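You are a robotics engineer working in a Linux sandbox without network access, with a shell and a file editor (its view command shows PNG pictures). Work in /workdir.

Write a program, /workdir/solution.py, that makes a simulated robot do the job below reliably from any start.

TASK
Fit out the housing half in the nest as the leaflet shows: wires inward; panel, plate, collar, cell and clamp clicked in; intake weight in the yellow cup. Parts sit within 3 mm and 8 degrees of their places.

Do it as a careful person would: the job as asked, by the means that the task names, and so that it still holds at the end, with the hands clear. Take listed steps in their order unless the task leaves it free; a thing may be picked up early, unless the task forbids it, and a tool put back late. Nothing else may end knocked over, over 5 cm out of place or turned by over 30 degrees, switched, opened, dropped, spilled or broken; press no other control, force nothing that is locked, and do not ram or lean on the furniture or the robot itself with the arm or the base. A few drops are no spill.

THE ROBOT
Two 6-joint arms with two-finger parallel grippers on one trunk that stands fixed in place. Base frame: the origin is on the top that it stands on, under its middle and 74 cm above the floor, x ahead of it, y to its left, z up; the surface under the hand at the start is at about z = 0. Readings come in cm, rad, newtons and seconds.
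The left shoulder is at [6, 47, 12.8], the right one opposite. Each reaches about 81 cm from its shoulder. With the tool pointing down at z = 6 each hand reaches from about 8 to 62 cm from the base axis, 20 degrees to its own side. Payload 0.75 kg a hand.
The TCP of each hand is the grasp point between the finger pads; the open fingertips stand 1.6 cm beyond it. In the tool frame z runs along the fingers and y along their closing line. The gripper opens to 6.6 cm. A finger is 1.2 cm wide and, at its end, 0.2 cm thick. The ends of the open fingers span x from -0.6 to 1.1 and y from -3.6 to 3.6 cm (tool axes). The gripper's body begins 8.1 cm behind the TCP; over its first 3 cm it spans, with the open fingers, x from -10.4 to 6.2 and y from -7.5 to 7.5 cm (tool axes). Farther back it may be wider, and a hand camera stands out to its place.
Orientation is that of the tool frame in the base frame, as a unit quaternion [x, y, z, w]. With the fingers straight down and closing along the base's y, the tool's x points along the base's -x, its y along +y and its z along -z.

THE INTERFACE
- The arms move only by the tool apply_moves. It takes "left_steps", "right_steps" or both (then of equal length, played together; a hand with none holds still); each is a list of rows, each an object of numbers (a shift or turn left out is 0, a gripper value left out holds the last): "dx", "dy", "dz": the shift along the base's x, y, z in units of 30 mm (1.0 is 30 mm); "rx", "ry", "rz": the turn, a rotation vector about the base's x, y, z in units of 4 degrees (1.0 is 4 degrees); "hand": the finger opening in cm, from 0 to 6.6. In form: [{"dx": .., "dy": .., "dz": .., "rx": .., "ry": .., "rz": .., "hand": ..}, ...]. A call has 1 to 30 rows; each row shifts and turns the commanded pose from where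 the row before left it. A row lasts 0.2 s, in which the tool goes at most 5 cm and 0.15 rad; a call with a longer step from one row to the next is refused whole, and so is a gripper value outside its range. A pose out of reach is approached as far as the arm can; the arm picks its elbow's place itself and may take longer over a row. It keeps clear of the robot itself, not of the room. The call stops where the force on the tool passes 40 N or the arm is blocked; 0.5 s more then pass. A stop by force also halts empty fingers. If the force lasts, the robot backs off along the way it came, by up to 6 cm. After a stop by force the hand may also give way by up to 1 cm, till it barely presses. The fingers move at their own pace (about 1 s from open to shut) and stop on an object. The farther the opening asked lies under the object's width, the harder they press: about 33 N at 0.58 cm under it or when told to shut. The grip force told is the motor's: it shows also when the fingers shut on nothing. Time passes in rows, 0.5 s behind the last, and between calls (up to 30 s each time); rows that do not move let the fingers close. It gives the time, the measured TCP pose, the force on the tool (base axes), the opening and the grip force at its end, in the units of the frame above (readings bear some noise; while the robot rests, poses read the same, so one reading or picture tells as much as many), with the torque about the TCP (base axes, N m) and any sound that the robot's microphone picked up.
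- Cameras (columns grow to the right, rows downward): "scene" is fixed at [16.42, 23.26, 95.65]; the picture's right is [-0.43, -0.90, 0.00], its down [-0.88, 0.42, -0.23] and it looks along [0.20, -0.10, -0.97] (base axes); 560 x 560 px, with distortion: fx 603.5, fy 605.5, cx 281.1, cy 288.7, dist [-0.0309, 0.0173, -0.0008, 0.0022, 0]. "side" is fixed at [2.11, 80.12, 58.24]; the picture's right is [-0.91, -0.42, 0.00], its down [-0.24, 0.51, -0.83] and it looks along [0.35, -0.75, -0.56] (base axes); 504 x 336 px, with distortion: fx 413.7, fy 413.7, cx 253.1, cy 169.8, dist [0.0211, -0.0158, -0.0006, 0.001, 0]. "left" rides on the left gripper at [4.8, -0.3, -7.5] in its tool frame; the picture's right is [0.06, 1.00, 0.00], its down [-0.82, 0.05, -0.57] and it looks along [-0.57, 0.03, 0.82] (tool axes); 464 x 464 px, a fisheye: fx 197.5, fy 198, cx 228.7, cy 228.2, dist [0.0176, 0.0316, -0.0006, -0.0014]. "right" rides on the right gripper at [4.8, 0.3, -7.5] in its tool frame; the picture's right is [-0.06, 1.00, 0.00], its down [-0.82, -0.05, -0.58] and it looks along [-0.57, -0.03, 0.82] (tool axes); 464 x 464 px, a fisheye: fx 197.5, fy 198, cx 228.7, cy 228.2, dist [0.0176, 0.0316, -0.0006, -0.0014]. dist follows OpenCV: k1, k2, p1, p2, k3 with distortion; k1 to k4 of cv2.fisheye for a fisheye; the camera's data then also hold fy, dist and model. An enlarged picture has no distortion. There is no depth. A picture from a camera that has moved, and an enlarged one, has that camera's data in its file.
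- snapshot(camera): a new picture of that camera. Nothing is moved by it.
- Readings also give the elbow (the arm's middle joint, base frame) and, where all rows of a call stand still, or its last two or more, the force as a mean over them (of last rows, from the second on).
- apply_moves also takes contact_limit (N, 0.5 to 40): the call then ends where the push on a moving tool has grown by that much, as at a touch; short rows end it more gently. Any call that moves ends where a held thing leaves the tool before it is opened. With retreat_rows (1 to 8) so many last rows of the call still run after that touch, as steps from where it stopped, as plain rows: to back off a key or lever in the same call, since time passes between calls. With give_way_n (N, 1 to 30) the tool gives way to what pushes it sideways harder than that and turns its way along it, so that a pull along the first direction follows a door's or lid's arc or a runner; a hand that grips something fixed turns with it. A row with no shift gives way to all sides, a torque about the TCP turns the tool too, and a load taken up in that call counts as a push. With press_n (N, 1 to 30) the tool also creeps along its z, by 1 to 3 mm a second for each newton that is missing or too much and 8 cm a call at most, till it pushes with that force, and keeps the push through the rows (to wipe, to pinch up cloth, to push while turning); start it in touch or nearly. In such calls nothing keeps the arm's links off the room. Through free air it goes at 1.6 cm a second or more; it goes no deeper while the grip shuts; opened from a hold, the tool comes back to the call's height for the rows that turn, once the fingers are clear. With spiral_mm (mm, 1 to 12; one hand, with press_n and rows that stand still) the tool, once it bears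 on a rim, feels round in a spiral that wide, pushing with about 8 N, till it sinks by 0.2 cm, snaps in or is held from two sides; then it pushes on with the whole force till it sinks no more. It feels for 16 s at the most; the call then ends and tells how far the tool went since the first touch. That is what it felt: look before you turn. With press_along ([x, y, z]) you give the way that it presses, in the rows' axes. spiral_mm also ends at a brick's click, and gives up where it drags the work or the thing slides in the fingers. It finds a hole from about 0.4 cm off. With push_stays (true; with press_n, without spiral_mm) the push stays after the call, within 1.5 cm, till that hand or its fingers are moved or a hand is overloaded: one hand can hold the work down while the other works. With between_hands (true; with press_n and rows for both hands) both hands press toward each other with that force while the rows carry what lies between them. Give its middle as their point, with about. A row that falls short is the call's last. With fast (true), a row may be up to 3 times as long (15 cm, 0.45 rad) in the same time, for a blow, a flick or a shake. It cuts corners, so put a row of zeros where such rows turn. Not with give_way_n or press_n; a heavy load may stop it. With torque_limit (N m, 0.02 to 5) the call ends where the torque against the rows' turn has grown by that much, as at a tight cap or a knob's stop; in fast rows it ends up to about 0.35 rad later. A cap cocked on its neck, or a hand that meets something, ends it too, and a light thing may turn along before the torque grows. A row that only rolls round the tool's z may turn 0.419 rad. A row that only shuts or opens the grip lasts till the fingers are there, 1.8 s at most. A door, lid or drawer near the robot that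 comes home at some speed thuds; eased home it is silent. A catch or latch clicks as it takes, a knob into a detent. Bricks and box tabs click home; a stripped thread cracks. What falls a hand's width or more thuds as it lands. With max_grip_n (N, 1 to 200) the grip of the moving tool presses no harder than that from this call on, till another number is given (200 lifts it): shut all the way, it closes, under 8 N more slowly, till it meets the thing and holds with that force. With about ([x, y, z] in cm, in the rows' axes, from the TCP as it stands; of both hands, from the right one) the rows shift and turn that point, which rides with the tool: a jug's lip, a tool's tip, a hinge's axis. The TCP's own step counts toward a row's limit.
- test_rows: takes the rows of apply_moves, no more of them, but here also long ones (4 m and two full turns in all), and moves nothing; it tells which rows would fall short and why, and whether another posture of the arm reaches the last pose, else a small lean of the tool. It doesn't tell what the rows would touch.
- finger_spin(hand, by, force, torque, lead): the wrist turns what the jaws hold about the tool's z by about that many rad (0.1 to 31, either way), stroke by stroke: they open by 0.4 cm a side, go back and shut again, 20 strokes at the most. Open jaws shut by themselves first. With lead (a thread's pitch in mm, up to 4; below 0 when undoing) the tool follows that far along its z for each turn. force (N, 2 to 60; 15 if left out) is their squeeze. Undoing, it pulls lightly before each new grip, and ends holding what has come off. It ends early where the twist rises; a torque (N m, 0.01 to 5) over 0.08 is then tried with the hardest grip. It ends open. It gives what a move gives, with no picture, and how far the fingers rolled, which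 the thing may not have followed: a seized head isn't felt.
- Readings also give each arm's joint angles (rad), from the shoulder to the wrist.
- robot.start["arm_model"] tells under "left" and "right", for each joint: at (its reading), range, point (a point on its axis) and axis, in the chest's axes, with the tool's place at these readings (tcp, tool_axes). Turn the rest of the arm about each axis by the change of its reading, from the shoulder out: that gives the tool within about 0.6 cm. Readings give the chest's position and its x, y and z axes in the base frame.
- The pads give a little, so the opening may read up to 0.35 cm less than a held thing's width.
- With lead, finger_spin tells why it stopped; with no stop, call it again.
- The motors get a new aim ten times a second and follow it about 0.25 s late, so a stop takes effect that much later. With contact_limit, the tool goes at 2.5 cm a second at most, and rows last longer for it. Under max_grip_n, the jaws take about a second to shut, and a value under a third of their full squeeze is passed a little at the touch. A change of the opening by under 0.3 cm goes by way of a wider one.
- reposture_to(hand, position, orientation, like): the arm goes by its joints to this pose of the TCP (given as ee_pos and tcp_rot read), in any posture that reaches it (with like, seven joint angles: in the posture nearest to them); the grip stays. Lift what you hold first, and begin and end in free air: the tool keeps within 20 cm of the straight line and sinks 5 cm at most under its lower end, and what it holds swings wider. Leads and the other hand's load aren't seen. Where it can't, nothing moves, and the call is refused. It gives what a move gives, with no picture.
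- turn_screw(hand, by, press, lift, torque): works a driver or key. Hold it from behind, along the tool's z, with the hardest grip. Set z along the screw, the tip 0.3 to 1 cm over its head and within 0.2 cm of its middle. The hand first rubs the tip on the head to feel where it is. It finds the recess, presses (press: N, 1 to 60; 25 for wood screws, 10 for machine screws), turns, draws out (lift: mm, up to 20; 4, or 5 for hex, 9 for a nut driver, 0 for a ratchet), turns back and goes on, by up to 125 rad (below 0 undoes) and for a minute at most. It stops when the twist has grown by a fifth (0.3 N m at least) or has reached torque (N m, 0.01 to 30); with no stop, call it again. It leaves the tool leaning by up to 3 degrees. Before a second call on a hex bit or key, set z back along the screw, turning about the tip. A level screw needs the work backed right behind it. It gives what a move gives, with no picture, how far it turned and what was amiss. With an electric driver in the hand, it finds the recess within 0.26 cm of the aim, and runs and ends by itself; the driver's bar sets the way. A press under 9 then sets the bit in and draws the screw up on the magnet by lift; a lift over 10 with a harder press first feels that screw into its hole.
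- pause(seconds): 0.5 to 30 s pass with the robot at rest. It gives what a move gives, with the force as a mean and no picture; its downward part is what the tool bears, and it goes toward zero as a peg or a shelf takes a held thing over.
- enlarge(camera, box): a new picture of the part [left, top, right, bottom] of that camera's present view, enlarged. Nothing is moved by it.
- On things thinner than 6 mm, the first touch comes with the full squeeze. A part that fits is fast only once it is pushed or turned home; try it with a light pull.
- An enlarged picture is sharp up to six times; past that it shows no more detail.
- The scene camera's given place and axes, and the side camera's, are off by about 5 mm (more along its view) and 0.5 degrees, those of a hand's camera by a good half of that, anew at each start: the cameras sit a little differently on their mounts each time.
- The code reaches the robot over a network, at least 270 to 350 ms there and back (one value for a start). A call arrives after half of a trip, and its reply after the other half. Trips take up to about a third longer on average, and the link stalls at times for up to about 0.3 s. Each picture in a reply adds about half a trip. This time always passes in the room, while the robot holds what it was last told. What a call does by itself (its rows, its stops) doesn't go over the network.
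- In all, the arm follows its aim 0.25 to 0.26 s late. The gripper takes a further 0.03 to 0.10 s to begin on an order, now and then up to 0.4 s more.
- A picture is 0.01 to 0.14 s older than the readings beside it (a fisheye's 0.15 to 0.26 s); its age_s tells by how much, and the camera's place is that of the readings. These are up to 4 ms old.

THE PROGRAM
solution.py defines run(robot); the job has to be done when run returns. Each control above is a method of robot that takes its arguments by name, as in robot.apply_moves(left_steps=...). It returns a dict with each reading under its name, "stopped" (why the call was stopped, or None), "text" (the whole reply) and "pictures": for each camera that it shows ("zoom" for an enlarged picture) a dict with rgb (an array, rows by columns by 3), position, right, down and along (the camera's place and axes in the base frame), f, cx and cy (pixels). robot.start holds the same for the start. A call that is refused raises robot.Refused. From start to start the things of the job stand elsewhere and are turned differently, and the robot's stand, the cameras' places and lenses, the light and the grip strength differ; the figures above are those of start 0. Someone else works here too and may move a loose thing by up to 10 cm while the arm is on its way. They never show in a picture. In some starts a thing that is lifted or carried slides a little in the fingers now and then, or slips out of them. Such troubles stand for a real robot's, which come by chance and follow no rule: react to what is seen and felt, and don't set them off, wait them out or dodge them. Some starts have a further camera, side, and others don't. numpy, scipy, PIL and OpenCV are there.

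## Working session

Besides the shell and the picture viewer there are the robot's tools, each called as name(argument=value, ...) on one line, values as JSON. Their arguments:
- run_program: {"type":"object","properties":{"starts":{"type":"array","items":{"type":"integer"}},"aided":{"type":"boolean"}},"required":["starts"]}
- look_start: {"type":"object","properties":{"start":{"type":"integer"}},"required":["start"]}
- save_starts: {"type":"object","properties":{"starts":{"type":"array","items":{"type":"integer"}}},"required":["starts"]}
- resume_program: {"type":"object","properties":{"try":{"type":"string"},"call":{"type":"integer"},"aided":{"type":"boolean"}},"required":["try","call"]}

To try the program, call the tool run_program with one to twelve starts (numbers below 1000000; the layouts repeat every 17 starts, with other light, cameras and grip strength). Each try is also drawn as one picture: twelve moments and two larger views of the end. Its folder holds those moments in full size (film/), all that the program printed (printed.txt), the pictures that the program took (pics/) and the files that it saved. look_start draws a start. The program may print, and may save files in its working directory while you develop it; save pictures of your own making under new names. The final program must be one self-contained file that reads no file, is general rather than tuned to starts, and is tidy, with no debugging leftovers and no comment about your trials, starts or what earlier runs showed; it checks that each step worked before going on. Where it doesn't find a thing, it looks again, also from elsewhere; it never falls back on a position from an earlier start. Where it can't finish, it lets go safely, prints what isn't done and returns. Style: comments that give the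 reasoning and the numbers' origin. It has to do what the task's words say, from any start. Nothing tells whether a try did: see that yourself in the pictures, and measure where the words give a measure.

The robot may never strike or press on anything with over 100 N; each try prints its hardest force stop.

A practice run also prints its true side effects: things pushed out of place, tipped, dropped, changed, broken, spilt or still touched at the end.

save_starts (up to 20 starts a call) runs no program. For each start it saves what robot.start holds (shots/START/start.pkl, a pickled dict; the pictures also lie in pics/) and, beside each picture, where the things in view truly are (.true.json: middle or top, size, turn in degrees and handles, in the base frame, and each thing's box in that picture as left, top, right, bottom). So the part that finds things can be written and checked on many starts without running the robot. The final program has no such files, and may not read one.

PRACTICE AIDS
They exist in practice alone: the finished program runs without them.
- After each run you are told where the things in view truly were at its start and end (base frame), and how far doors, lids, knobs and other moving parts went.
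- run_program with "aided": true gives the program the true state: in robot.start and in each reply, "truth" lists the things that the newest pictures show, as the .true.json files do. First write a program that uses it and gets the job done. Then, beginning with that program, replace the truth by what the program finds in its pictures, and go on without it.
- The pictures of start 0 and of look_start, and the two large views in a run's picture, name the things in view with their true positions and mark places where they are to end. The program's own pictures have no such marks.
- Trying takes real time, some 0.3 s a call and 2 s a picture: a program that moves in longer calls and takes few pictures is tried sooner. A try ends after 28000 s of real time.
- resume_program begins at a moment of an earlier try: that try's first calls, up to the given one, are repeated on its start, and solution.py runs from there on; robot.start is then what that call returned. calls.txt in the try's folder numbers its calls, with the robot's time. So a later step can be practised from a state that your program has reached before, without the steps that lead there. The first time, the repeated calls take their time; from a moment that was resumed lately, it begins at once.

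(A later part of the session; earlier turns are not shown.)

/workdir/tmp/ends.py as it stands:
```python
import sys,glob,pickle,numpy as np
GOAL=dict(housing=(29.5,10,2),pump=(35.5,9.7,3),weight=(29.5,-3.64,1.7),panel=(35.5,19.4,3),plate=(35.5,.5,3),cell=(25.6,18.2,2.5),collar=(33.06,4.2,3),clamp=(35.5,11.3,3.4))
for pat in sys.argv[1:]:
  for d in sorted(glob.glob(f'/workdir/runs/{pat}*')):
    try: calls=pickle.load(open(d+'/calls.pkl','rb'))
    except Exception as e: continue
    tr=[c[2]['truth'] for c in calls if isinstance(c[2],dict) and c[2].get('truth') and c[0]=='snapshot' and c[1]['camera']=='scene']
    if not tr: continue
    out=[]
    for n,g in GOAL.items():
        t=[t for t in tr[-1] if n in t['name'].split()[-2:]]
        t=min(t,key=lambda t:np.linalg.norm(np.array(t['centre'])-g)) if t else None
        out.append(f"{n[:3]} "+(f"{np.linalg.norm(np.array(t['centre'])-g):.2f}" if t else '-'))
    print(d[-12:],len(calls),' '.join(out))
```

run_program(starts=[236,237,238,239,240,241,242,243,244,245,246,247], aided=true)

```text
start 236: the program ran to its end; ended at 583 s after 228 calls; force stops 0; side effects: none; picture: runs/057_start236/film.png
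truly, at the start (base frame, cm): bare housing half middle [37.8, 35.0, 0.8], turned -70.0 degrees; leaded pump middle [46.7, 9.7, 3.0], turned -90.0 degrees; piped intake weight middle [40.7, -3.6, 1.7], turned 90.0 degrees; leaded switch panel middle [46.7, 19.4, 3.0], turned -90.0 degrees; leaded lamp plate middle [46.7, 0.5, 3.0], turned -90.0 degrees; leaded battery cell middle [41.7, 13.8, 2.5], turned -180.0 degrees; piped bottle collar middle [44.3, 4.2, 3.0], turned -90.0 degrees; pump clamp middle [16.0, 30.5, 1.3], turned -87.0 degrees; short intake tube middle [41.2, 1.4, 2.0]; crank case middle [35.5, -13.5, 3.6], turned -90.0 degrees; large motor middle [44.0, -13.5, 3.2], turned -90.0 degrees; short feed tube middle [46.9, 5.0, 3.3]; diaphragm holder middle [27.0, -16.5, 0.7], turned -90.0 degrees; wobble plate middle [37.0, -21.5, 0.9], turned -90.0 degrees; black cell wire middle [43.6, 11.7, 1.7]; red cell wire middle [43.4, 12.2, 1.7]
truly, at the end (base frame, cm): bare housing half middle [29.6, 10.1, 2.0], turned -91.0 degrees; leaded pump middle [35.5, 9.8, 3.0], turned -91.0 degrees; piped intake weight middle [29.6, -3.6, 1.7], turned 91.0 degrees; leaded switch panel middle [35.7, 19.4, 3.0], turned -91.0 degrees; leaded lamp plate middle [35.4, 0.5, 3.0], turned -90.0 degrees; leaded battery cell middle [25.7, 18.4, 2.5], turned -91.0 degrees; piped bottle collar middle [33.0, 4.3, 3.0], turned -90.0 degrees; pump clamp middle [35.6, 11.3, 3.4], turned -91.0 degrees; diaphragm holder middle [27.0, -16.5, 0.7], turned -90.0 degrees; wobble plate middle [37.0, -21.5, 0.9], turned -90.0 degrees; crank case middle [35.5, -13.5, 3.6], turned -90.0 degrees; brass cam middle [45.0, -21.5, 0.6], turned -90.0 degrees; valve plate middle [44.5, -43.5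, 0.6], turned -90.0 degrees; large motor middle [44.0, -13.5, 3.2], turned -90.0 degrees; pump head middle [44.5, -52.5, 1.2], turned -90.0 degrees; short intake tube middle [30.1, 1.5, 2.0]
faults []
Done.

start 237: the program ran to its end; ended at 1249 s after 407 calls; force stops 0; side effects: none; picture: runs/057_start237/film.png
truly, at the start (base frame, cm): bare housing half middle [39.5, 35.4, 0.8], turned -109.0 degrees; leaded pump middle [46.7, 9.7, 3.0], turned -90.0 degrees; piped intake weight middle [40.7, -3.6, 1.7], turned 90.0 degrees; leaded switch panel middle [46.7, 19.4, 3.0], turned -90.0 degrees; leaded lamp plate middle [46.7, 0.5, 3.0], turned -90.0 degrees; leaded battery cell middle [41.7, 13.8, 2.5], turned -180.0 degrees; piped bottle collar middle [44.3, 4.2, 3.0], turned -90.0 degrees; pump clamp middle [23.4, 32.5, 1.3], turned -86.0 degrees; crank case middle [35.5, -13.5, 3.6], turned -90.0 degrees; short intake tube middle [41.2, 1.4, 2.0]; large motor middle [44.0, -13.5, 3.2], turned -90.0 degrees; diaphragm holder middle [27.0, -16.5, 0.7], turned -90.0 degrees; short feed tube middle [46.9, 5.0, 3.3]; wobble plate middle [37.0, -21.5, 0.9], turned -90.0 degrees; black motor wire middle [48.7, 16.5, 2.2]; brass cam middle [45.0, -21.5, 0.6], turned -90.0 degrees
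truly, at the end (base frame, cm): bare housing half middle [29.6, 10.0, 2.0], turned -90.0 degrees; leaded pump middle [35.5, 9.7, 3.0], turned -90.0 degrees; piped intake weight middle [29.7, -3.7, 1.7], turned 92.0 degrees; leaded switch panel middle [46.7, 19.4, 3.0], turned -90.0 degrees; leaded lamp plate middle [46.7, 0.5, 3.0], turned -90.0 degrees; leaded battery cell middle [25.7, 18.3, 2.5], turned -91.0 degrees; piped bottle collar middle [33.0, 4.2, 3.0], turned -89.0 degrees; pump clamp middle [27.8, 23.6, 1.3], turned -108.0 degrees; diaphragm holder middle [27.0, -16.5, 0.7], turned -90.0 degrees; wobble plate middle [37.0, -21.5, 0.9], turned -90.0 degrees; crank case middle [35.5, -13.5, 3.6], turned -90.0 degrees; brass cam middle [45.0, -21.5, 0.6], turned -90.0 degrees; valve plate middle [44.5, -43.5, 0.6], turned -90.0 degrees; large motor middle [44.0, -13.5, 3.2], turned -90.0 degrees; short intake tube middle [30.1, 1.3, 2.0]
seat_clamp: the clamp is not where it should be
seat_clamp: the clamp is not in sight
seat_clamp: the clamp is not in sight
seat_clamp: the clamp is not in sight
seat_clamp: the clamp is not in sight
seat_clamp: the clamp is not in sight
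seat_clamp: the clamp is not in sight
seat_clamp: the clamp is not in sight
seat_clamp: the clamp is not in sight
Not done: clamp, weight, panel, plate, wires

start 238: the program ran to its end; ended at 607 s after 221 calls; force stops 0; side effects: none; picture: runs/057_start238/film.png
truly, at the start (base frame, cm): bare housing half middle [39.2, 32.5, 0.8], turned -82.0 degrees; leaded pump middle [46.7, 9.7, 3.0], turned -90.0 degrees; piped intake weight middle [40.7, -3.6, 1.7], turned 90.0 degrees; leaded switch panel middle [46.7, 19.4, 3.0], turned -90.0 degrees; leaded lamp plate middle [46.7, 0.5, 3.0], turned -90.0 degrees; leaded battery cell middle [41.7, 13.8, 2.5], turned -180.0 degrees; piped bottle collar middle [44.3, 4.2, 3.0], turned -90.0 degrees; pump clamp middle [19.4, 30.8, 1.3], turned -78.0 degrees; crank case middle [35.5, -13.5, 3.6], turned -90.0 degrees; large motor middle [44.0, -13.5, 3.2], turned -90.0 degrees; diaphragm holder middle [27.0, -16.5, 0.7], turned -90.0 degrees; wobble plate middle [37.0, -21.5, 0.9], turned -90.0 degrees; short intake tube middle [41.2, 1.4, 2.0]; brass cam middle [45.0, -21.5, 0.6], turned -90.0 degrees; short feed tube middle [46.9, 5.0, 3.3]; black cell wire middle [43.6, 11.7, 1.7]
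truly, at the end (base frame, cm): bare housing half middle [29.4, 10.0, 2.0], turned -90.0 degrees; leaded pump middle [35.4, 9.7, 3.0], turned -90.0 degrees; piped intake weight middle [29.5, -3.7, 1.7], turned 91.0 degrees; leaded switch panel middle [35.4, 19.3, 3.0], turned -89.0 degrees; leaded lamp plate middle [35.3, 0.4, 3.0], turned -90.0 degrees; leaded battery cell middle [25.5, 18.2, 2.5], turned -90.0 degrees; piped bottle collar middle [32.9, 4.2, 3.0], turned -90.0 degrees; pump clamp middle [35.4, 11.2, 3.4], turned -90.0 degrees; diaphragm holder middle [27.0, -16.5, 0.7], turned -90.0 degrees; wobble plate middle [37.0, -21.5, 0.9], turned -90.0 degrees; crank case middle [35.5, -13.5, 3.6], turned -90.0 degrees; brass cam middle [45.0, -21.5, 0.6], turned -90.0 degrees; large motor middle [44.0, -13.5, 3.2], turned -90.0 degrees; short intake tube middle [29.9, 1.4, 2.0]
faults []
Done.

start 239: the program ran to its end; ended at 849 s after 305 calls; force stops 0; side effects: none; picture: runs/057_start239/film.png
truly, at the start (base frame, cm): bare housing half middle [28.1, 35.5, 0.8], turned -84.0 degrees; leaded pump middle [46.7, 9.7, 3.0], turned -90.0 degrees; piped intake weight middle [40.7, -3.6, 1.7], turned 90.0 degrees; leaded switch panel middle [46.7, 19.4, 3.0], turned -90.0 degrees; leaded lamp plate middle [46.7, 0.5, 3.0], turned -90.0 degrees; leaded battery cell middle [41.7, 13.8, 2.5], turned -180.0 degrees; piped bottle collar middle [44.3, 4.2, 3.0], turned -90.0 degrees; pump clamp middle [26.8, 30.6, 1.3], turned -67.0 degrees; crank case middle [35.5, -13.5, 3.6], turned -90.0 degrees; large motor middle [44.0, -13.5, 3.2], turned -90.0 degrees; diaphragm holder middle [27.0, -16.5, 0.7], turned -90.0 degrees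; short intake tube middle [41.2, 1.4, 2.0]; wobble plate middle [37.0, -21.5, 0.9], turned -90.0 degrees; brass cam middle [45.0, -21.5, 0.6], turned -90.0 degrees; short feed tube middle [46.9, 5.0, 3.3]; black cell wire middle [43.6, 11.7, 1.7]
truly, at the end (base frame, cm): bare housing half middle [29.5, 10.1, 2.0], turned -90.0 degrees; leaded pump middle [35.5, 9.8, 3.0], turned -90.0 degrees; piped intake weight middle [29.5, -3.6, 1.7], turned 91.0 degrees; leaded switch panel middle [35.5, 19.4, 3.0], turned -90.0 degrees; leaded lamp plate middle [35.4, 0.5, 3.0], turned -90.0 degrees; leaded battery cell middle [25.6, 18.3, 2.6], turned -90.0 degrees; piped bottle collar middle [33.0, 4.3, 3.0], turned -90.0 degrees; pump clamp middle [35.5, 11.4, 3.4], turned -90.0 degrees; diaphragm holder middle [27.0, -16.5, 0.7], turned -90.0 degrees; wobble plate middle [37.0, -21.5, 0.9], turned -90.0 degrees; crank case middle [35.5, -13.5, 3.6], turned -90.0 degrees; valve plate middle [44.5, -43.5, 0.6], turned -90.0 degrees; brass cam middle [45.0, -21.5, 0.6], turned -90.0 degrees; large motor middle [44.0, -13.5, 3.2], turned -90.0 degrees
seat_collar: a pose is out of reach
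faults []
Done.

start 240: the program ran to its end; ended at 596 s after 227 calls; force stops 0; side effects: none; picture: runs/057_start240/film.png
truly, at the start (base frame, cm): bare housing half middle [40.2, 36.0, 0.8], turned -92.0 degrees; leaded pump middle [46.7, 9.7, 3.0], turned -90.0 degrees; piped intake weight middle [40.7, -3.6, 1.7], turned 90.0 degrees; leaded switch panel middle [46.7, 19.4, 3.0], turned -90.0 degrees; leaded lamp plate middle [46.7, 0.5, 3.0], turned -90.0 degrees; leaded battery cell middle [41.7, 13.8, 2.5], turned -180.0 degrees; piped bottle collar middle [44.3, 4.2, 3.0], turned -90.0 degrees; pump clamp middle [25.4, 33.0, 1.3], turned -85.0 degrees; crank case middle [35.5, -13.5, 3.6], turned -90.0 degrees; large motor middle [44.0, -13.5, 3.2], turned -90.0 degrees; diaphragm holder middle [27.0, -16.5, 0.7], turned -90.0 degrees; short intake tube middle [41.2, 1.4, 2.0]; red cell wire middle [43.4, 12.2, 1.7]; black cell wire middle [43.6, 11.7, 1.7]; black motor wire middle [48.7, 16.5, 2.2]; wobble plate middle [37.0, -21.5, 0.9], turned -90.0 degrees
truly, at the end (base frame, cm): bare housing half middle [29.7, 9.9, 2.0], turned -90.0 degrees; leaded pump middle [35.7, 9.7, 3.0], turned -90.0 degrees; piped intake weight middle [29.7, -3.7, 1.7], turned 90.0 degrees; leaded switch panel middle [35.7, 19.3, 3.0], turned -90.0 degrees; leaded lamp plate middle [35.7, 0.4, 3.0], turned -90.0 degrees; leaded battery cell middle [25.8, 18.2, 2.5], turned -90.0 degrees; piped bottle collar middle [33.2, 4.1, 3.0], turned -89.0 degrees; pump clamp middle [35.7, 11.2, 3.4], turned -90.0 degrees; diaphragm holder middle [27.0, -16.5, 0.7], turned -90.0 degrees; wobble plate middle [37.0, -21.5, 0.9], turned -90.0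 degrees; crank case middle [35.5, -13.5, 3.6], turned -90.0 degrees; brass cam middle [45.0, -21.5, 0.6], turned -90.0 degrees; large motor middle [44.0, -13.5, 3.2], turned -90.0 degrees; valve plate middle [44.5, -43.5, 0.6], turned -90.0 degrees; pump head middle [44.5, -52.5, 1.2], turned -90.0 degrees; short intake tube middle [30.2, 1.3, 2.0]
faults []
Done.

start 241: the program ran to its end; ended at 727 s after 275 calls; force stops 0; side effects: none; picture: runs/057_start241/film.png
truly, at the start (base frame, cm): bare housing half middle [35.5, 35.7, 0.8], turned -95.0 degrees; leaded pump middle [46.7, 9.7, 3.0], turned -90.0 degrees; piped intake weight middle [40.7, -3.6, 1.7], turned 90.0 degrees; leaded switch panel middle [46.7, 19.4, 3.0], turned -90.0 degrees; leaded lamp plate middle [46.7, 0.5, 3.0], turned -90.0 degrees; leaded battery cell middle [41.7, 13.8, 2.5], turned -180.0 degrees; piped bottle collar middle [44.3, 4.2, 3.0], turned -90.0 degrees; pump clamp middle [14.9, 25.1, 1.3], turned -107.0 degrees; short intake tube middle [41.2, 1.4, 2.0]; crank case middle [35.5, -13.5, 3.6], turned -90.0 degrees; diaphragm holder middle [27.0, -16.5, 0.7], turned -90.0 degrees; short feed tube middle [46.9, 5.0, 3.3]; large motor middle [44.0, -13.5, 3.2], turned -90.0 degrees; black cell wire middle [43.6, 11.7, 1.7]; red cell wire middle [43.4, 12.2, 1.7]; wobble plate middle [37.0, -21.5, 0.9], turned -90.0 degrees
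truly, at the end (base frame, cm): bare housing half middle [29.6, 9.9, 2.0], turned -90.0 degrees; leaded pump middle [35.6, 9.7, 3.0], turned -90.0 degrees; piped intake weight middle [29.6, -3.8, 1.7], turned 90.0 degrees; leaded switch panel middle [35.5, 19.3, 3.0], turned -89.0 degrees; leaded lamp plate middle [35.6, 0.4, 3.0], turned -89.0 degrees; leaded battery cell middle [25.6, 18.1, 2.5], turned -90.0 degrees; piped bottle collar middle [33.1, 4.1, 3.0], turned -88.0 degrees; pump clamp middle [35.5, 11.3, 3.4], turned -89.0 degrees; diaphragm holder middle [27.0, -16.5, 0.7], turned -90.0 degrees; wobble plate middle [37.0, -21.5, 0.9], turned -90.0 degrees; crank case middle [35.5, -13.5, 3.6], turned -90.0 degrees; brass cam middle [45.0, -21.5, 0.6], turned -90.0 degrees; valve plate middle [44.5, -43.5, 0.6], turned -90.0 degrees; large motor middle [44.0, -13.5, 3.2], turned -90.0 degrees; pump head middle [44.5, -52.5, 1.2], turned -90.0 degrees; short intake tube middle [30.1, 1.3, 2.0]
faults ['housing']
faults ['weight']
faults []
Done.

start 242: the program ran to its end; ended at 771 s after 292 calls; force stops 0; side effects: none; picture: runs/057_start242/film.png
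truly, at the start (base frame, cm): bare housing half middle [28.2, 35.2, 0.8], turned -101.0 degrees; leaded pump middle [46.7, 9.7, 3.0], turned -90.0 degrees; piped intake weight middle [40.7, -3.6, 1.7], turned 90.0 degrees; leaded switch panel middle [46.7, 19.4, 3.0], turned -90.0 degrees; leaded lamp plate middle [46.7, 0.5, 3.0], turned -90.0 degrees; leaded battery cell middle [41.7, 13.8, 2.5], turned -180.0 degrees; piped bottle collar middle [44.3, 4.2, 3.0], turned -90.0 degrees; pump clamp middle [13.1, 17.2, 1.3], turned -115.0 degrees; short intake tube middle [41.2, 1.4, 2.0]; black motor wire middle [48.7, 16.5, 2.2]; crank case middle [35.5, -13.5, 3.6], turned -90.0 degrees; red motor wire middle [49.8, 16.5, 2.0]; diaphragm holder middle [27.0, -16.5, 0.7], turned -90.0 degrees; red cell wire middle [43.4, 12.2, 1.7]; black cell wire middle [43.6, 11.7, 1.7]; large motor middle [44.0, -13.5, 3.2], turned -90.0 degrees
truly, at the end (base frame, cm): bare housing half middle [29.5, 10.0, 2.0], turned -90.0 degrees; leaded pump middle [35.4, 9.7, 3.0], turned -90.0 degrees; piped intake weight middle [29.5, -3.7, 1.7], turned 91.0 degrees; leaded switch panel middle [35.5, 19.3, 3.0], turned -90.0 degrees; leaded lamp plate middle [35.4, 0.4, 3.0], turned -90.0 degrees; leaded battery cell middle [25.6, 18.2, 2.6], turned -90.0 degrees; piped bottle collar middle [33.0, 4.1, 3.0], turned -89.0 degrees; pump clamp middle [35.4, 11.2, 3.4], turned -90.0 degrees; diaphragm holder middle [27.0, -16.5, 0.7], turned -90.0 degrees; wobble plate middle [37.0, -21.5, 0.9], turned -90.0 degrees; crank case middle [35.5, -13.5, 3.6], turned -90.0 degrees; brass cam middle [45.0, -21.5, 0.6], turned -90.0 degrees; large motor middle [44.0, -13.5, 3.2], turned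 -90.0 degrees
seat_clamp: the clamp is not where it should be
faults []
Done.

start 243: the program ran to its end; ended at 644 s after 237 calls; force stops 0; side effects: none; picture: runs/057_start243/film.png
truly, at the start (base frame, cm): bare housing half middle [29.1, 35.5, 0.8], turned -101.0 degrees; leaded pump middle [46.7, 9.7, 3.0], turned -90.0 degrees; piped intake weight middle [40.7, -3.6, 1.7], turned 90.0 degrees; leaded switch panel middle [46.7, 19.4, 3.0], turned -90.0 degrees; leaded lamp plate middle [46.7, 0.5, 3.0], turned -90.0 degrees; leaded battery cell middle [41.7, 13.8, 2.5], turned -180.0 degrees; piped bottle collar middle [44.3, 4.2, 3.0], turned -90.0 degrees; pump clamp middle [15.7, 26.9, 1.3], turned -66.0 degrees; crank case middle [35.5, -13.5, 3.6], turned -90.0 degrees; large motor middle [44.0, -13.5, 3.2], turned -90.0 degrees; diaphragm holder middle [27.0, -16.5, 0.7], turned -90.0 degrees; short intake tube middle [41.2, 1.4, 2.0]; wobble plate middle [37.0, -21.5, 0.9], turned -90.0 degrees; brass cam middle [45.0, -21.5, 0.6], turned -90.0 degrees; short feed tube middle [46.9, 5.0, 3.3]; black cell wire middle [43.6, 11.7, 1.7]
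truly, at the end (base frame, cm): bare housing half middle [29.5, 9.9, 2.0], turned -90.0 degrees; leaded pump middle [35.4, 9.8, 3.0], turned -91.0 degrees; piped intake weight middle [29.6, -3.8, 1.7], turned 91.0 degrees; leaded switch panel middle [35.4, 19.3, 3.0], turned -89.0 degrees; leaded lamp plate middle [35.4, 0.4, 3.0], turned -89.0 degrees; leaded battery cell middle [25.5, 18.1, 2.6], turned -90.0 degrees; piped bottle collar middle [33.0, 4.1, 3.0], turned -88.0 degrees; pump clamp middle [35.4, 11.2, 3.4], turned -90.0 degrees; diaphragm holder middle [27.0, -16.5, 0.7], turned -90.0 degrees; wobble plate middle [37.0, -21.5, 0.9], turned -90.0 degrees; crank case middle [35.5, -13.5, 3.6], turned -90.0 degrees; brass cam middle [45.0, -21.5, 0.6], turned -90.0 degrees; valve plate middle [44.5, -43.5, 0.6], turned -90.0 degrees; large motor middle [44.0, -13.5, 3.2], turned -90.0 degrees; short intake tube middle [30.1, 1.3, 2.0]
faults []
Done.

start 244: the program ran to its end; ended at 835 s after 321 calls; force stops 0; side effects: none; picture: runs/057_start244/film.png
truly, at the start (base frame, cm): bare housing half middle [27.5, 32.1, 0.8], turned -61.0 degrees; leaded pump middle [46.7, 9.7, 3.0], turned -90.0 degrees; piped intake weight middle [40.7, -3.6, 1.7], turned 90.0 degrees; leaded switch panel middle [46.7, 19.4, 3.0], turned -90.0 degrees; leaded lamp plate middle [46.7, 0.5, 3.0], turned -90.0 degrees; leaded battery cell middle [41.7, 13.8, 2.5], turned -180.0 degrees; piped bottle collar middle [44.3, 4.2, 3.0], turned -90.0 degrees; pump clamp middle [18.9, 26.5, 1.3], turned -123.0 degrees; crank case middle [35.5, -13.5, 3.6], turned -90.0 degrees; large motor middle [44.0, -13.5, 3.2], turned -90.0 degrees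; diaphragm holder middle [27.0, -16.5, 0.7], turned -90.0 degrees; short intake tube middle [41.2, 1.4, 2.0]; wobble plate middle [37.0, -21.5, 0.9], turned -90.0 degrees; black motor wire middle [48.7, 16.5, 2.2]; red motor wire middle [49.8, 16.6, 2.0]; brass cam middle [45.0, -21.5, 0.6], turned -90.0 degrees
truly, at the end (base frame, cm): bare housing half middle [29.4, 10.0, 2.0], turned -91.0 degrees; leaded pump middle [35.4, 9.6, 3.0], turned -90.0 degrees; piped intake weight middle [29.5, -3.7, 1.7], turned 92.0 degrees; leaded switch panel middle [35.5, 19.3, 3.0], turned -90.0 degrees; leaded lamp plate middle [35.3, 0.4, 3.0], turned -90.0 degrees; leaded battery cell middle [25.6, 18.3, 2.5], turned -91.0 degrees; piped bottle collar middle [32.9, 4.2, 3.0], turned -90.0 degrees; pump clamp middle [35.4, 11.2, 3.4], turned -91.0 degrees; diaphragm holder middle [27.0, -16.5, 0.7], turned -90.0 degrees; wobble plate middle [37.0, -21.5, 0.9], turned -90.0 degrees; crank case middle [35.5, -13.5, 3.6], turned -90.0 degrees; brass cam middle [45.0, -21.5, 0.6], turned -90.0 degrees; large motor middle [44.0, -13.5, 3.2], turned -90.0 degrees; pump head middle [44.5, -52.5, 1.2], turned -90.0 degrees; short intake tube middle [29.9, 1.4, 2.0]
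seat_collar: stopped in row 6 (right hand): the held thing left the tool; the commanded pose is now the measured one
seat_collar: stopped in row 1 (right hand): the held thing left the tool; the commanded pose is now the measured one
faults []
Done.

start 245: the program ran to its end; ended at 1200 s after 451 calls; force stops 0; side effects: none; picture: runs/057_start245/film.png
truly, at the start (base frame, cm): bare housing half middle [37.7, 34.9, 0.8], turned -79.0 degrees; leaded pump middle [46.7, 9.7, 3.0], turned -90.0 degrees; piped intake weight middle [40.7, -3.6, 1.7], turned 90.0 degrees; leaded switch panel middle [46.7, 19.4, 3.0], turned -90.0 degrees; leaded lamp plate middle [46.7, 0.5, 3.0], turned -90.0 degrees; leaded battery cell middle [41.7, 13.8, 2.5], turned -180.0 degrees; piped bottle collar middle [44.3, 4.2, 3.0], turned -90.0 degrees; pump clamp middle [19.3, 31.3, 1.3], turned -118.0 degrees; crank case middle [35.5, -13.5, 3.6], turned -90.0 degrees; large motor middle [44.0, -13.5, 3.2], turned -90.0 degrees; diaphragm holder middle [27.0, -16.5, 0.7], turned -90.0 degrees; short intake tube middle [41.2, 1.4, 2.0]; wobble plate middle [37.0, -21.5, 0.9], turned -90.0 degrees; short feed tube middle [46.9, 5.0, 3.3]; black motor wire middle [48.7, 16.5, 2.2]; red motor wire middle [49.8, 16.6, 2.0]
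truly, at the end (base frame, cm): bare housing half middle [29.6, 9.9, 2.0], turned -89.0 degrees; leaded pump middle [35.5, 9.6, 3.0], turned -89.0 degrees; piped intake weight middle [29.6, -3.7, 1.7], turned 90.0 degrees; leaded switch panel middle [35.4, 19.3, 3.0], turned -89.0 degrees; leaded lamp plate middle [35.6, 0.4, 3.0], turned -89.0 degrees; leaded battery cell middle [25.5, 18.1, 2.6], turned -89.0 degrees; piped bottle collar middle [33.2, 4.1, 3.0], turned -89.0 degrees; pump clamp middle [35.5, 11.3, 3.4], turned -89.0 degrees; diaphragm holder middle [27.0, -16.5, 0.7], turned -90.0 degrees; wobble plate middle [37.0, -21.5, 0.9], turned -90.0 degrees; crank case middle [35.5, -13.5, 3.6], turned -90.0 degrees; brass cam middle [45.0, -21.5, 0.6], turned -90.0 degrees; valve plate middle [44.5, -43.5, 0.6], turned -90.0 degrees; large motor middle [44.0, -13.5, 3.2], turned -90.0 degrees; short intake tube middle [30.1, 1.4, 1.9]
seat_panel: stopped in row 6 (left hand): the held thing left the tool; the commanded pose is now the measured one
seat_panel: the panel is not in sight
seat_panel: the panel is not in sight
faults ['weight']
faults []
Done.

start 246: the program ran to its end; ended at 632 s after 241 calls; force stops 0; side effects: none; picture: runs/057_start246/film.png
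truly, at the start (base frame, cm): bare housing half middle [32.3, 34.7, 0.8], turned -85.0 degrees; leaded pump middle [46.7, 9.7, 3.0], turned -90.0 degrees; piped intake weight middle [40.7, -3.6, 1.7], turned 90.0 degrees; leaded switch panel middle [46.7, 19.4, 3.0], turned -90.0 degrees; leaded lamp plate middle [46.7, 0.5, 3.0], turned -90.0 degrees; leaded battery cell middle [41.7, 13.8, 2.5], turned -180.0 degrees; piped bottle collar middle [44.3, 4.2, 3.0], turned -90.0 degrees; pump clamp middle [13.1, 20.0, 1.3], turned -76.0 degrees; crank case middle [35.5, -13.5, 3.6], turned -90.0 degrees; diaphragm holder middle [27.0, -16.5, 0.7], turned -90.0 degrees; short intake tube middle [41.2, 1.4, 2.0]; black motor wire middle [48.7, 16.5, 2.2]; red motor wire middle [49.8, 16.5, 2.0]; red cell wire middle [43.4, 12.2, 1.7]; large motor middle [44.0, -13.5, 3.2], turned -90.0 degrees; black cell wire middle [43.6, 11.7, 1.7]
truly, at the end (base frame, cm): bare housing half middle [29.5, 10.1, 2.0], turned -90.0 degrees; leaded pump middle [35.4, 9.8, 3.0], turned -90.0 degrees; piped intake weight middle [29.5, -3.7, 1.7], turned 90.0 degrees; leaded switch panel middle [35.5, 19.4, 3.0], turned -90.0 degrees; leaded lamp plate middle [35.4, 0.5, 3.0], turned -91.0 degrees; leaded battery cell middle [25.6, 18.3, 2.5], turned -91.0 degrees; piped bottle collar middle [33.0, 4.2, 3.0], turned -88.0 degrees; pump clamp middle [35.4, 11.3, 3.4], turned -90.0 degrees; diaphragm holder middle [27.0, -16.5, 0.7], turned -90.0 degrees; wobble plate middle [37.0, -21.5, 0.9], turned -90.0 degrees; crank case middle [35.5, -13.5, 3.6], turned -90.0 degrees; brass cam middle [45.0, -21.5, 0.6], turned -90.0 degrees; large motor middle [44.0, -13.5, 3.2], turned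 -90.0 degrees; short intake tube middle [30.0, 1.4, 2.0]
faults []
Done.

start 247: the program ran to its end; ended at 748 s after 284 calls; force stops 0; side effects: none; picture: runs/057_start247/film.png
truly, at the start (base frame, cm): bare housing half middle [37.7, 33.3, 0.8], turned -93.0 degrees; leaded pump middle [46.7, 9.7, 3.0], turned -90.0 degrees; piped intake weight middle [40.7, -3.6, 1.7], turned 90.0 degrees; leaded switch panel middle [46.7, 19.4, 3.0], turned -90.0 degrees; leaded lamp plate middle [46.7, 0.5, 3.0], turned -90.0 degrees; leaded battery cell middle [41.7, 13.8, 2.5], turned -180.0 degrees; piped bottle collar middle [44.3, 4.2, 3.0], turned -90.0 degrees; pump clamp middle [14.8, 17.6, 1.3], turned -59.0 degrees; crank case middle [35.5, -13.5, 3.6], turned -90.0 degrees; short intake tube middle [41.2, 1.4, 2.0]; diaphragm holder middle [27.0, -16.5, 0.7], turned -90.0 degrees; large motor middle [44.0, -13.5, 3.2], turned -90.0 degrees; short feed tube middle [46.9, 5.0, 3.3]; red cell wire middle [43.4, 12.2, 1.7]; black cell wire middle [43.6, 11.7, 1.7]; wobble plate middle [37.0, -21.5, 0.9], turned -90.0 degrees
truly, at the end (base frame, cm): bare housing half middle [29.5, 9.9, 2.0], turned -90.0 degrees; leaded pump middle [35.5, 9.7, 3.0], turned -90.0 degrees; piped intake weight middle [29.6, -3.8, 1.7], turned 91.0 degrees; leaded switch panel middle [35.4, 19.3, 3.0], turned -89.0 degrees; leaded lamp plate middle [35.6, 0.4, 3.0], turned -90.0 degrees; leaded battery cell middle [25.5, 18.1, 2.5], turned -89.0 degrees; piped bottle collar middle [33.1, 4.1, 3.0], turned -89.0 degrees; pump clamp middle [35.5, 11.2, 3.4], turned -90.0 degrees; diaphragm holder middle [27.0, -16.5, 0.7], turned -90.0 degrees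; wobble plate middle [37.0, -21.5, 0.9], turned -90.0 degrees; crank case middle [35.5, -13.5, 3.6], turned -90.0 degrees; valve plate middle [44.5, -43.5, 0.6], turned -90.0 degrees; brass cam middle [45.0, -21.5, 0.6], turned -90.0 degrees; large motor middle [44.0, -13.5, 3.2], turned -90.0 degrees; pump head middle [44.5, -52.5, 1.2], turned -90.0 degrees
seat_collar: the right hand has met something
faults []
Done.
```

```bash
cd /workdir && for d in runs/057_*; do echo "== $d"; awk '/STEP tuck_wires/{f=1} f' $d/log.txt | grep -E 'stray|fingers left (0|3.2) |PRINT|TEXT|STEP' | cut -c1-110 | head -24; done
```

```text
== runs/057_start236
207 STEP tuck_wires
210 stray 59 [ 7.   -1.25]
215 fingers left 0 -> 0.01 tip [ 6.69  3.92 -1.76  0.02 19.89 89.89]
217 fingers left 3.2 -> 3.18 tip [-3.47  4.21  0.79 -0.41 20.01 89.92]
221 stray 0 
221 STEP inspect
225 stray 0 
225 PRINT faults []
225 STEP finish
225 PRINT Done.
== runs/057_start237
== runs/057_start238
199 STEP tuck_wires
202 stray 56 [ 7.5  -0.75]
208 fingers left 0 -> 0.0 tip [ 6.71  3.7  -1.51  0.16 20.17 90.22]
210 fingers left 3.2 -> 3.18 tip [-3.1   4.48  0.85 -0.61 19.69 90.08]
214 stray 0 
214 STEP inspect
218 stray 0 
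218 PRINT faults []
218 STEP finish
218 PRINT Done.
== runs/057_start239
283 STEP tuck_wires
286 stray 58 [ 7.15 -1.75]
292 fingers left 0 -> 0.0 tip [ 6.58  3.82 -1.79 -0.08 20.01 89.99]
294 fingers left 3.2 -> 3.22 tip [-3.41  4.13  0.98 -0.35 19.88 89.87]
298 stray 0 
298 STEP inspect
302 stray 0 
302 PRINT faults []
302 STEP finish
302 PRINT Done.
== runs/057_start240
205 STEP tuck_wires
208 stray 60 [ 7.05 -1.25]
214 fingers left 0 -> 0.0 tip [ 6.73  3.7  -1.5  -0.22 20.17 89.54]
216 fingers left 3.2 -> 3.19 tip [-3.27  4.21  0.96 -0.31 20.04 90.06]
220 stray 0 
220 STEP inspect
224 stray 0 
224 PRINT faults []
224 STEP finish
224 PRINT Done.
== runs/057_start241
200 STEP tuck_wires
203 stray 58 [ 7.05 -0.75]
208 fingers left 0 -> 0.0 tip [ 6.49  3.71 -1.66 -0.25 20.41 89.46]
210 fingers left 3.2 -> 3.16 tip [-2.91  4.53  0.8  -0.54 19.8  90.  ]
214 stray 0 
214 STEP inspect
218 stray 0 
218 PRINT faults ['housing']
218 STEP seat_housing
226 fingers left 0 -> 1.43 tip [-7.6   1.34 -0.93 -0.4  -0.22 -3.72]
235 STEP inspect
241 stray 0 
241 PRINT faults ['weight']
241 STEP seat_weight
257 fingers left 0 -> 0.47 tip [ -5.75 -10.6   -1.59  -0.07  -0.18  90.56]
266 STEP inspect
272 stray 0 
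272 PRINT faults []
272 STEP finish
272 PRINT Done.
== runs/057_start242
271 STEP tuck_wires
274 stray 58 [ 7.4 -1. ]
279 fingers left 0 -> 0.02 tip [ 6.74  3.85 -1.63 -0.07 20.14 89.84]
281 fingers left 3.2 -> 3.18 tip [-2.93  4.54  0.85 -0.67 19.94 90.48]
285 stray 0 
285 STEP inspect
289 stray 0 
289 PRINT faults []
289 STEP finish
289 PRINT Done.
== runs/057_start243
215 STEP tuck_wires
218 stray 60 [ 7.2  -1.75]
224 fingers left 0 -> 0.0 tip [ 6.68  3.84 -1.67  0.16 20.08 89.93]
226 fingers left 3.2 -> 3.11 tip [-2.75  4.67  0.78 -0.72 19.8  90.79]
230 stray 0 
230 STEP inspect
234 stray 0 
234 PRINT faults []
234 STEP finish
234 PRINT Done.
== runs/057_start244
300 STEP tuck_wires
303 stray 59 [ 7.05 -1.25]
308 fingers left 0 -> 0.02 tip [ 6.56  3.67 -1.58  0.1  20.27 89.73]
310 fingers left 3.2 -> 3.15 tip [-3.13  4.49  0.61 -0.29 20.06 90.44]
314 stray 0 
314 STEP inspect
318 stray 0 
318 PRINT faults []
318 STEP finish
318 PRINT Done.
== runs/057_start245
385 STEP tuck_wires
388 stray 54 [ 8.6  -0.75]
393 fingers left 0 -> 0.03 tip [ 6.53  3.72 -1.59  0.03 19.78 89.89]
395 fingers left 3.2 -> 3.06 tip [-2.82  4.73  0.83 -0.57 19.72 90.71]
399 stray 52 [7.95 1.  ]
405 fingers left 0 -> 0.0 tip [ 6.67  3.75 -1.56  0.03 20.06 89.82]
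407 fingers left 3.2 -> 3.19 tip [-3.33  4.41  0.66 -0.26 20.08 90.04]
411 stray 0 
411 STEP inspect
415 stray 0 
415 PRINT faults ['weight']
415 STEP seat_weight
431 fingers left 0 -> 0.48 tip [ -5.8  -10.54  -1.81   0.14  -0.03  91.71]
442 STEP inspect
448 stray 0 
448 PRINT faults []
448 STEP finish
448 PRINT Done.
== runs/057_start246
220 STEP tuck_wires
223 stray 59 [ 7. -1.]
228 fingers left 0 -> 0.01 tip [ 6.68  3.59 -1.54 -0.01 20.12 89.77]
230 fingers left 3.2 -> 3.19 tip [-3.42  4.29  0.44  0.01 19.98 90.32]
234 stray 0 
234 STEP inspect
238 stray 0 
238 PRINT faults []
238 STEP finish
238 PRINT Done.
== runs/057_start247
263 STEP tuck_wires
266 stray 59 [ 7.9  -1.25]
271 fingers left 0 -> 0.0 tip [ 6.61  3.87 -1.7   0.09 20.04 90.19]
273 fingers left 3.2 -> 3.18 tip [-3.02  4.39  0.74 -0.77 19.85 89.92]
277 stray 0 
277 STEP inspect
281 stray 0 
281 PRINT faults []
281 STEP finish
281 PRINT Done.
```

```bash
cd /workdir && cat tmp/endpics.py; python3 tmp/ends.py 057; grep -n -E 'STEP|PRINT' runs/057_start237/log.txt | head -30
```

```text
import sys,glob,cv2,numpy as np
k=int(sys.argv[2]); size=int(sys.argv[3]) if len(sys.argv)>3 else 400
ims=[]
for d in sorted(glob.glob(f'/workdir/runs/{sys.argv[1]}*')):
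    z=sorted(glob.glob(d+'/pics/*_zoom.png'),key=lambda f:int(f.split('/')[-1].split('_')[0]))
    im=cv2.resize(cv2.imread(z[k]),(size,size),interpolation=cv2.INTER_AREA)
    cv2.putText(im,d.split('start')[-1],(5,20),0,.7,(0,255,255),2); ims.append(im)
while len(ims)%4: ims.append(0*ims[0])
cv2.imwrite('/workdir/tmp/m.png',np.vstack([np.hstack(ims[i:i+4]) for i in range(0,len(ims),4)]))
057_start236 229 hou 0.14 pum 0.10 wei 0.11 pan 0.20 pla 0.10 cel 0.22 col 0.12 cla 0.10
057_start237 408 hou 0.10 pum 0.00 wei 0.21 pan 11.20 pla 11.20 cel 0.14 col 0.06 cla 14.66
057_start238 222 hou 0.10 pum 0.10 wei 0.06 pan 0.14 pla 0.22 cel 0.10 col 0.16 cla 0.14
057_start239 306 hou 0.10 pum 0.10 wei 0.04 pan 0.00 pla 0.10 cel 0.14 col 0.12 cla 0.10
057_start240 228 hou 0.22 pum 0.20 wei 0.21 pan 0.22 pla 0.22 cel 0.20 col 0.17 cla 0.22
057_start241 276 hou 0.14 pum 0.10 wei 0.19 pan 0.10 pla 0.14 cel 0.10 col 0.11 cla 0.00
057_start242 293 hou 0.00 pum 0.10 wei 0.06 pan 0.10 pla 0.14 cel 0.10 col 0.12 cla 0.14
057_start243 238 hou 0.10 pum 0.14 wei 0.19 pan 0.14 pla 0.14 cel 0.17 col 0.12 cla 0.14
057_start244 322 hou 0.10 pum 0.14 wei 0.06 pan 0.10 pla 0.22 cel 0.10 col 0.16 cla 0.14
057_start245 452 hou 0.14 pum 0.10 wei 0.12 pan 0.14 pla 0.14 cel 0.17 col 0.17 cla 0.00
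057_start246 242 hou 0.10 pum 0.14 wei 0.06 pan 0.00 pla 0.10 cel 0.10 col 0.06 cla 0.10
057_start247 285 hou 0.10 pum 0.00 wei 0.19 pan 0.14 pla 0.14 cel 0.14 col 0.11 cla 0.10
1:  0 STEP begin
14: 19 STEP seat_housing
34: 37 STEP seat_cell
62: 54 STEP seat_housing
64: 55 STEP seat_collar
92: 93 STEP seat_pump
103:100 STEP seat_housing
105:101 STEP seat_clamp
124:113 PRINT seat_clamp: the clamp is not where it should be
175:150 PRINT seat_clamp: the clamp is not in sight
226:186 PRINT seat_clamp: the clamp is not in sight
277:222 PRINT seat_clamp: the clamp is not in sight
332:258 PRINT seat_clamp: the clamp is not in sight
384:294 PRINT seat_clamp: the clamp is not in sight
436:330 PRINT seat_clamp: the clamp is not in sight
492:366 PRINT seat_clamp: the clamp is not in sight
543:402 PRINT seat_clamp: the clamp is not in sight
544:402 STEP finish
545:404 PRINT Not done: clamp, weight, panel, plate, wires
```

```bash
cd /workdir && python3 tmp/endpics.py 057 -3 400; cp tmp/m.png tmp/m2.png; sed -n 105,176p runs/057_start237/log.txt | cut -c1-180; cat tmp/tr.py; python3 tmp/tr.py 057_start237 clamp | tail -8
```

```text
101 STEP seat_clamp
105 fit 69 v1 clamp 0.86/90 [-12.03  22.38  -2.1   -0.    -0.     3.72]
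105 fit 70 v1 clamp 0.87/91 [-12.03  22.38  -2.1   -0.     0.     3.85]
105 fit 71 v1 clamp 0.48/62 [ -11.95   22.92   -1.4  -180.     -0.01    3.62]
105 fit 72 v1 clamp 0.50/64 [ -11.95   22.92   -1.4  -180.     -0.01    4.14]
105 fit 73 v1 clamp 0.47/68 [-11.91  21.81  -2.2  -90.    -0.03   3.7 ]
105 fit 74 v1 clamp 0.30/39 [ -12.     23.01   -1.4  -180.      0.     -7.92]
106 TEXT None every row is in reach
109 fit 75 v1 housing 0.71/113 [ 0.   -0.05  0.   -0.05  0.01 -0.41] | nest 0.71/30 [-0.03  0.82  0.08 -0.25  0.46 -0.21]
110 fit 76 v2 housing 0.72/116 [ 0.01 -0.04  0.    0.    0.02 -0.41] | clamp 1.00/246 [-11.99  22.42  -2.1   -0.01  -0.01   3.86] | nest 0.70/30 [ 0.02 -0.03 -0.13 -0.31  0.06 -0.0
111 settle 1 [ 0.03 -0.1  -0.03]
112 fit 77 v1 housing 0.73/47 [ 0.   -0.04 -0.   -0.02 -0.02 -0.42] | nest 0.57/16 [ 0.02 -0.02 -0.02  0.01  0.    0.02]
112 fit 78 v1 housing 0.73/47 [ 0.   -0.04 -0.   -0.02 -0.02 -0.42] | nest 0.57/16 [ 0.02 -0.02 -0.02  0.01  0.    0.02]
112 fit 79 v1 housing 0.73/47 [ 0.   -0.04 -0.   -0.02 -0.02 -0.42] | nest 0.57/16 [ 0.02 -0.02 -0.02  0.01  0.    0.02]
112 fit 80 v1 housing 0.73/47 [ 0.   -0.04 -0.   -0.02 -0.02 -0.42] | nest 0.57/16 [ 0.02 -0.02 -0.02  0.01  0.    0.02]
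112 fit 81 v1 housing 0.73/47 [ 0.   -0.04 -0.   -0.02 -0.02 -0.42] | nest 0.57/16 [ 0.02 -0.02 -0.02  0.01  0.    0.02]
112 fit 82 v1 housing 0.46/26 [ 0.02 -0.05 -0.   -0.01  0.02 -0.27] | nest 0.63/17 [ 0.03 -0.03  0.01 -0.01  0.08  0.04]
113 fit 83 v2 housing 0.73/47 [-0.   -0.04 -0.   -0.02 -0.01 -0.43] | clamp 0.00/0 [-11.99  22.42  -2.1   -0.     0.     3.86] | nest 0.59/16 [ 0.   -0.01 -0.01 -0.    0.    0.  ]
113 fit 84 v2 housing 0.73/47 [-0.   -0.04 -0.   -0.02 -0.01 -0.43] | clamp 0.00/0 [-11.99  22.42  -2.1   -0.     0.     3.86] | nest 0.59/16 [ 0.   -0.01 -0.01 -0.    0.    0.01]
113 PRINT seat_clamp: the clamp is not where it should be
118 fit 85 v1 clamp 0.00/0 [-13.54  18.27  -2.1    0.     0.   -30.  ]
118 fit 86 v1 clamp 0.00/0 [ -15.43   25.15   -1.4  -180.      0.     70.  ]
118 fit 87 v1 clamp 0.00/0 [-15.07  25.47  -1.4  180.     0.    80.  ]
118 fit 88 v1 clamp 0.00/0 [-14.05  18.7   -2.1    0.     0.    10.  ]
118 fit 89 v1 clamp 0.00/0 [-13.62  18.07  -2.1    0.     0.   -40.  ]
118 fit 90 v1 clamp 0.00/0 [-14.79  23.63  -1.4  180.     0.   -80.  ]
121 TEXT None every row is in reach
123 fit 91 v1 housing 0.61/120 [ 0.05 -0.03  0.07 -0.23  0.3  -0.63] | nest 0.82/81 [ 0.01 -0.11 -0.22  0.53 -0.37  0.12]
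125 TEXT None every row is in reach
127 fit 92 v1 housing 0.72/100 [-0.   -0.05  0.1  -0.54  0.06 -0.53] | nest 0.71/64 [-0.37 -0.36 -0.15 -0.08  0.06 -0.02]
128 fit 93 v3 clamp 0.20/84 [ -9.    14.13   0.   179.43 -28.47 -24.76]
128 fit 94 v3 clamp 0.21/74 [ -7.87  14.48  -1.29  42.06   5.54 -23.07]
128 fit 95 v3 clamp 0.15/62 [  -9.03   14.01    0.36 -177.19  -42.49  -27.63]
128 fit 96 v3 clamp 0.16/69 [ -7.65  14.71  -0.94 132.18 -43.27 -18.2 ]
128 fit 97 v3 clamp 0.19/85 [ -7.78  14.61  -0.88 140.3  -42.4  -15.26]
128 fit 98 v3 clamp 0.20/81 [ -7.95  14.4   -1.14 157.43 -46.     4.48]
128 fit 99 v3 clamp 0.23/97 [ -7.89  14.41  -0.97 159.29 -45.54 -11.15]
128 fit 100 v3 clamp 0.18/70 [ -7.5   14.54  -0.99  71.36  20.24 -25.49]
128 fit 101 v3 clamp 0.15/65 [ -7.78  14.66  -0.97 112.34 -44.22 -11.56]
128 fit 102 v3 clamp 0.24/101 [ -7.91  14.4   -0.73 157.68 -40.65 -16.45]
132 TEXT None every row is in reach
134 fit 103 v1 housing 0.69/113 [ 0.02  0.09  0.1  -0.31  0.37 -0.54] | nest 0.77/79 [ 0.33  0.33  0.1   0.11 -0.03  0.01]
136 TEXT None every row is in reach
138 fit 104 v1 housing 0.56/60 [ 0.02 -0.1   0.09 -0.53 -0.13 -0.56] | nest 0.72/58 [-0.23 -0.31 -0.12 -0.09  0.25 -0.03]
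138 fit 105 v1 housing 0.56/60 [ 0.02 -0.12  0.1  -0.59 -0.15 -0.63] | nest 0.72/58 [-0.23 -0.3  -0.11 -0.09  0.26 -0.03]
139 fit 106 v3 clamp 0.21/88 [-13.07  13.9   -3.42  93.62   0.22   0.03]
139 fit 107 v3 clamp 0.15/61 [-13.04  13.89  -3.05  90.74 -14.12  -1.02]
139 fit 108 v3 clamp 0.15/60 [-12.82  13.98  -2.93  70.73 -13.21  -1.4 ]
139 fit 109 v3 clamp 0.15/61 [-12.8   13.98  -2.96  71.78  -0.78  -0.01]
139 fit 110 v3 clamp 0.18/64 [-12.98  13.89  -3.31  48.41   0.23   0.05]
139 fit 111 v3 clamp 0.23/83 [-12.57  12.98  -3.79  -4.47  -0.46  -0.  ]
139 fit 112 v3 clamp 0.20/70 [-12.77  13.57  -3.96  25.16   0.22   0.06]
139 fit 113 v3 clamp 0.15/59 [-13.06  14.08  -2.68  88.    -3.77 -89.59]
139 fit 114 v3 clamp 0.13/54 [-13.03  14.1   -2.98 109.75   0.49 -88.99]
139 fit 115 v3 clamp 0.21/71 [-12.29  12.98  -3.9   -4.35 -20.75   1.62]
143 TEXT None every row is in reach
145 fit 116 v1 housing 0.70/111 [ 0.08 -0.09  0.02 -0.67  0.33 -0.64] | nest 0.76/92 [ 0.24  0.31  0.19  0.05 -0.25 -0.01]
147 TEXT None every row is in reach
149 fit 117 v1 housing 0.58/54 [ 0.06 -0.18  0.06 -0.78 -0.19 -0.61] | nest 0.68/84 [-0.23 -0.25 -0.14  0.02  0.24 -0.05]
149 fit 118 v1 housing 0.58/54 [ 0.06 -0.18  0.06 -0.79 -0.2  -0.64] | nest 0.68/84 [-0.23 -0.25 -0.14  0.02  0.24 -0.05]
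150 fit 119 v3 clamp 0.22/76 [-13.27  13.    -4.01  -1.14 -20.36   0.6 ]
150 fit 120 v3 clamp 0.28/96 [-13.54  13.    -3.99  -1.31  22.01  -0.34]
150 fit 121 v3 clamp 0.15/60 [-13.18  13.98  -2.99  71.41  -0.13   0.08]
150 fit 122 v3 clamp 0.22/82 [-12.96  13.01  -3.79  -1.09   0.29   0.22]
150 fit 123 v3 clamp 0.16/65 [-13.42  13.84  -2.76  90.36   1.55   0.31]
150 fit 124 v3 clamp 0.30/128 [-14.47  13.05  -1.62 178.49   0.92   0.21]
150 fit 125 v3 clamp 0.25/109 [-14.4   13.05  -1.62 178.5  -13.45   0.29]
150 fit 126 v3 clamp 0.16/68 [-13.42  13.86  -3.11  92.83 -16.16  -0.52]
150 fit 127 v3 clamp 0.21/82 [-13.36  12.99  -3.02  11.19 -46.77  -8.13]
150 fit 128 v3 clamp 0.16/65 [-13.28  13.98  -2.99  69.88 -13.91  -1.36]
150 PRINT seat_clamp: the clamp is not in sight
154 fit 129 v1 clamp 0.00/0 [-13.49  26.02  -2.2   90.     0.   -60.  ]
"""tr.py run name [from to]: truth of a thing in the nest frame whenever it changes"""
import pickle,sys,glob,numpy as np
d=sorted(glob.glob('/workdir/runs/'+sys.argv[1]+'*'),key=lambda d:d.endswith(sys.argv[1]))[-1]
C=pickle.load(open(d+'/calls.pkl','rb')); a,b=(int(x) for x in sys.argv[3:5]) if len(sys.argv)>3 else (0,9999)
off=int(open(d+'/first').read()) if glob.glob(d+'/first') else 0
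K=dict(housing='bare housing half',pump='leaded pump',weight='piped intake weight',panel='leaded switch panel',plate='leaded lamp plate',cell='leaded battery cell',collar='piped bottle collar',clamp='pump clamp')
for name in sys.argv[2].split(','):
    last=None; out=[]
    for i,(n,kw,r) in enumerate(C):
        if isinstance(r,str) or not a<=i+off<=b: continue
        for t in r.get('truth') or []:
            if t['name']==K[name]:
                s=f"{np.round(np.array(t['centre'])-[35.5,10,3],1).tolist()} {t['yaw']+90:.0f} t{t['tilt']}".replace(',','')
                if s!=last: out.append(f'{i+off}:{s}')
                last=s
    print(name,' '.join(out))
clamp 0:[-12.1 22.5 -1.7] 4 t0 111:[-7.7 13.6 -1.7] -18 t0
```

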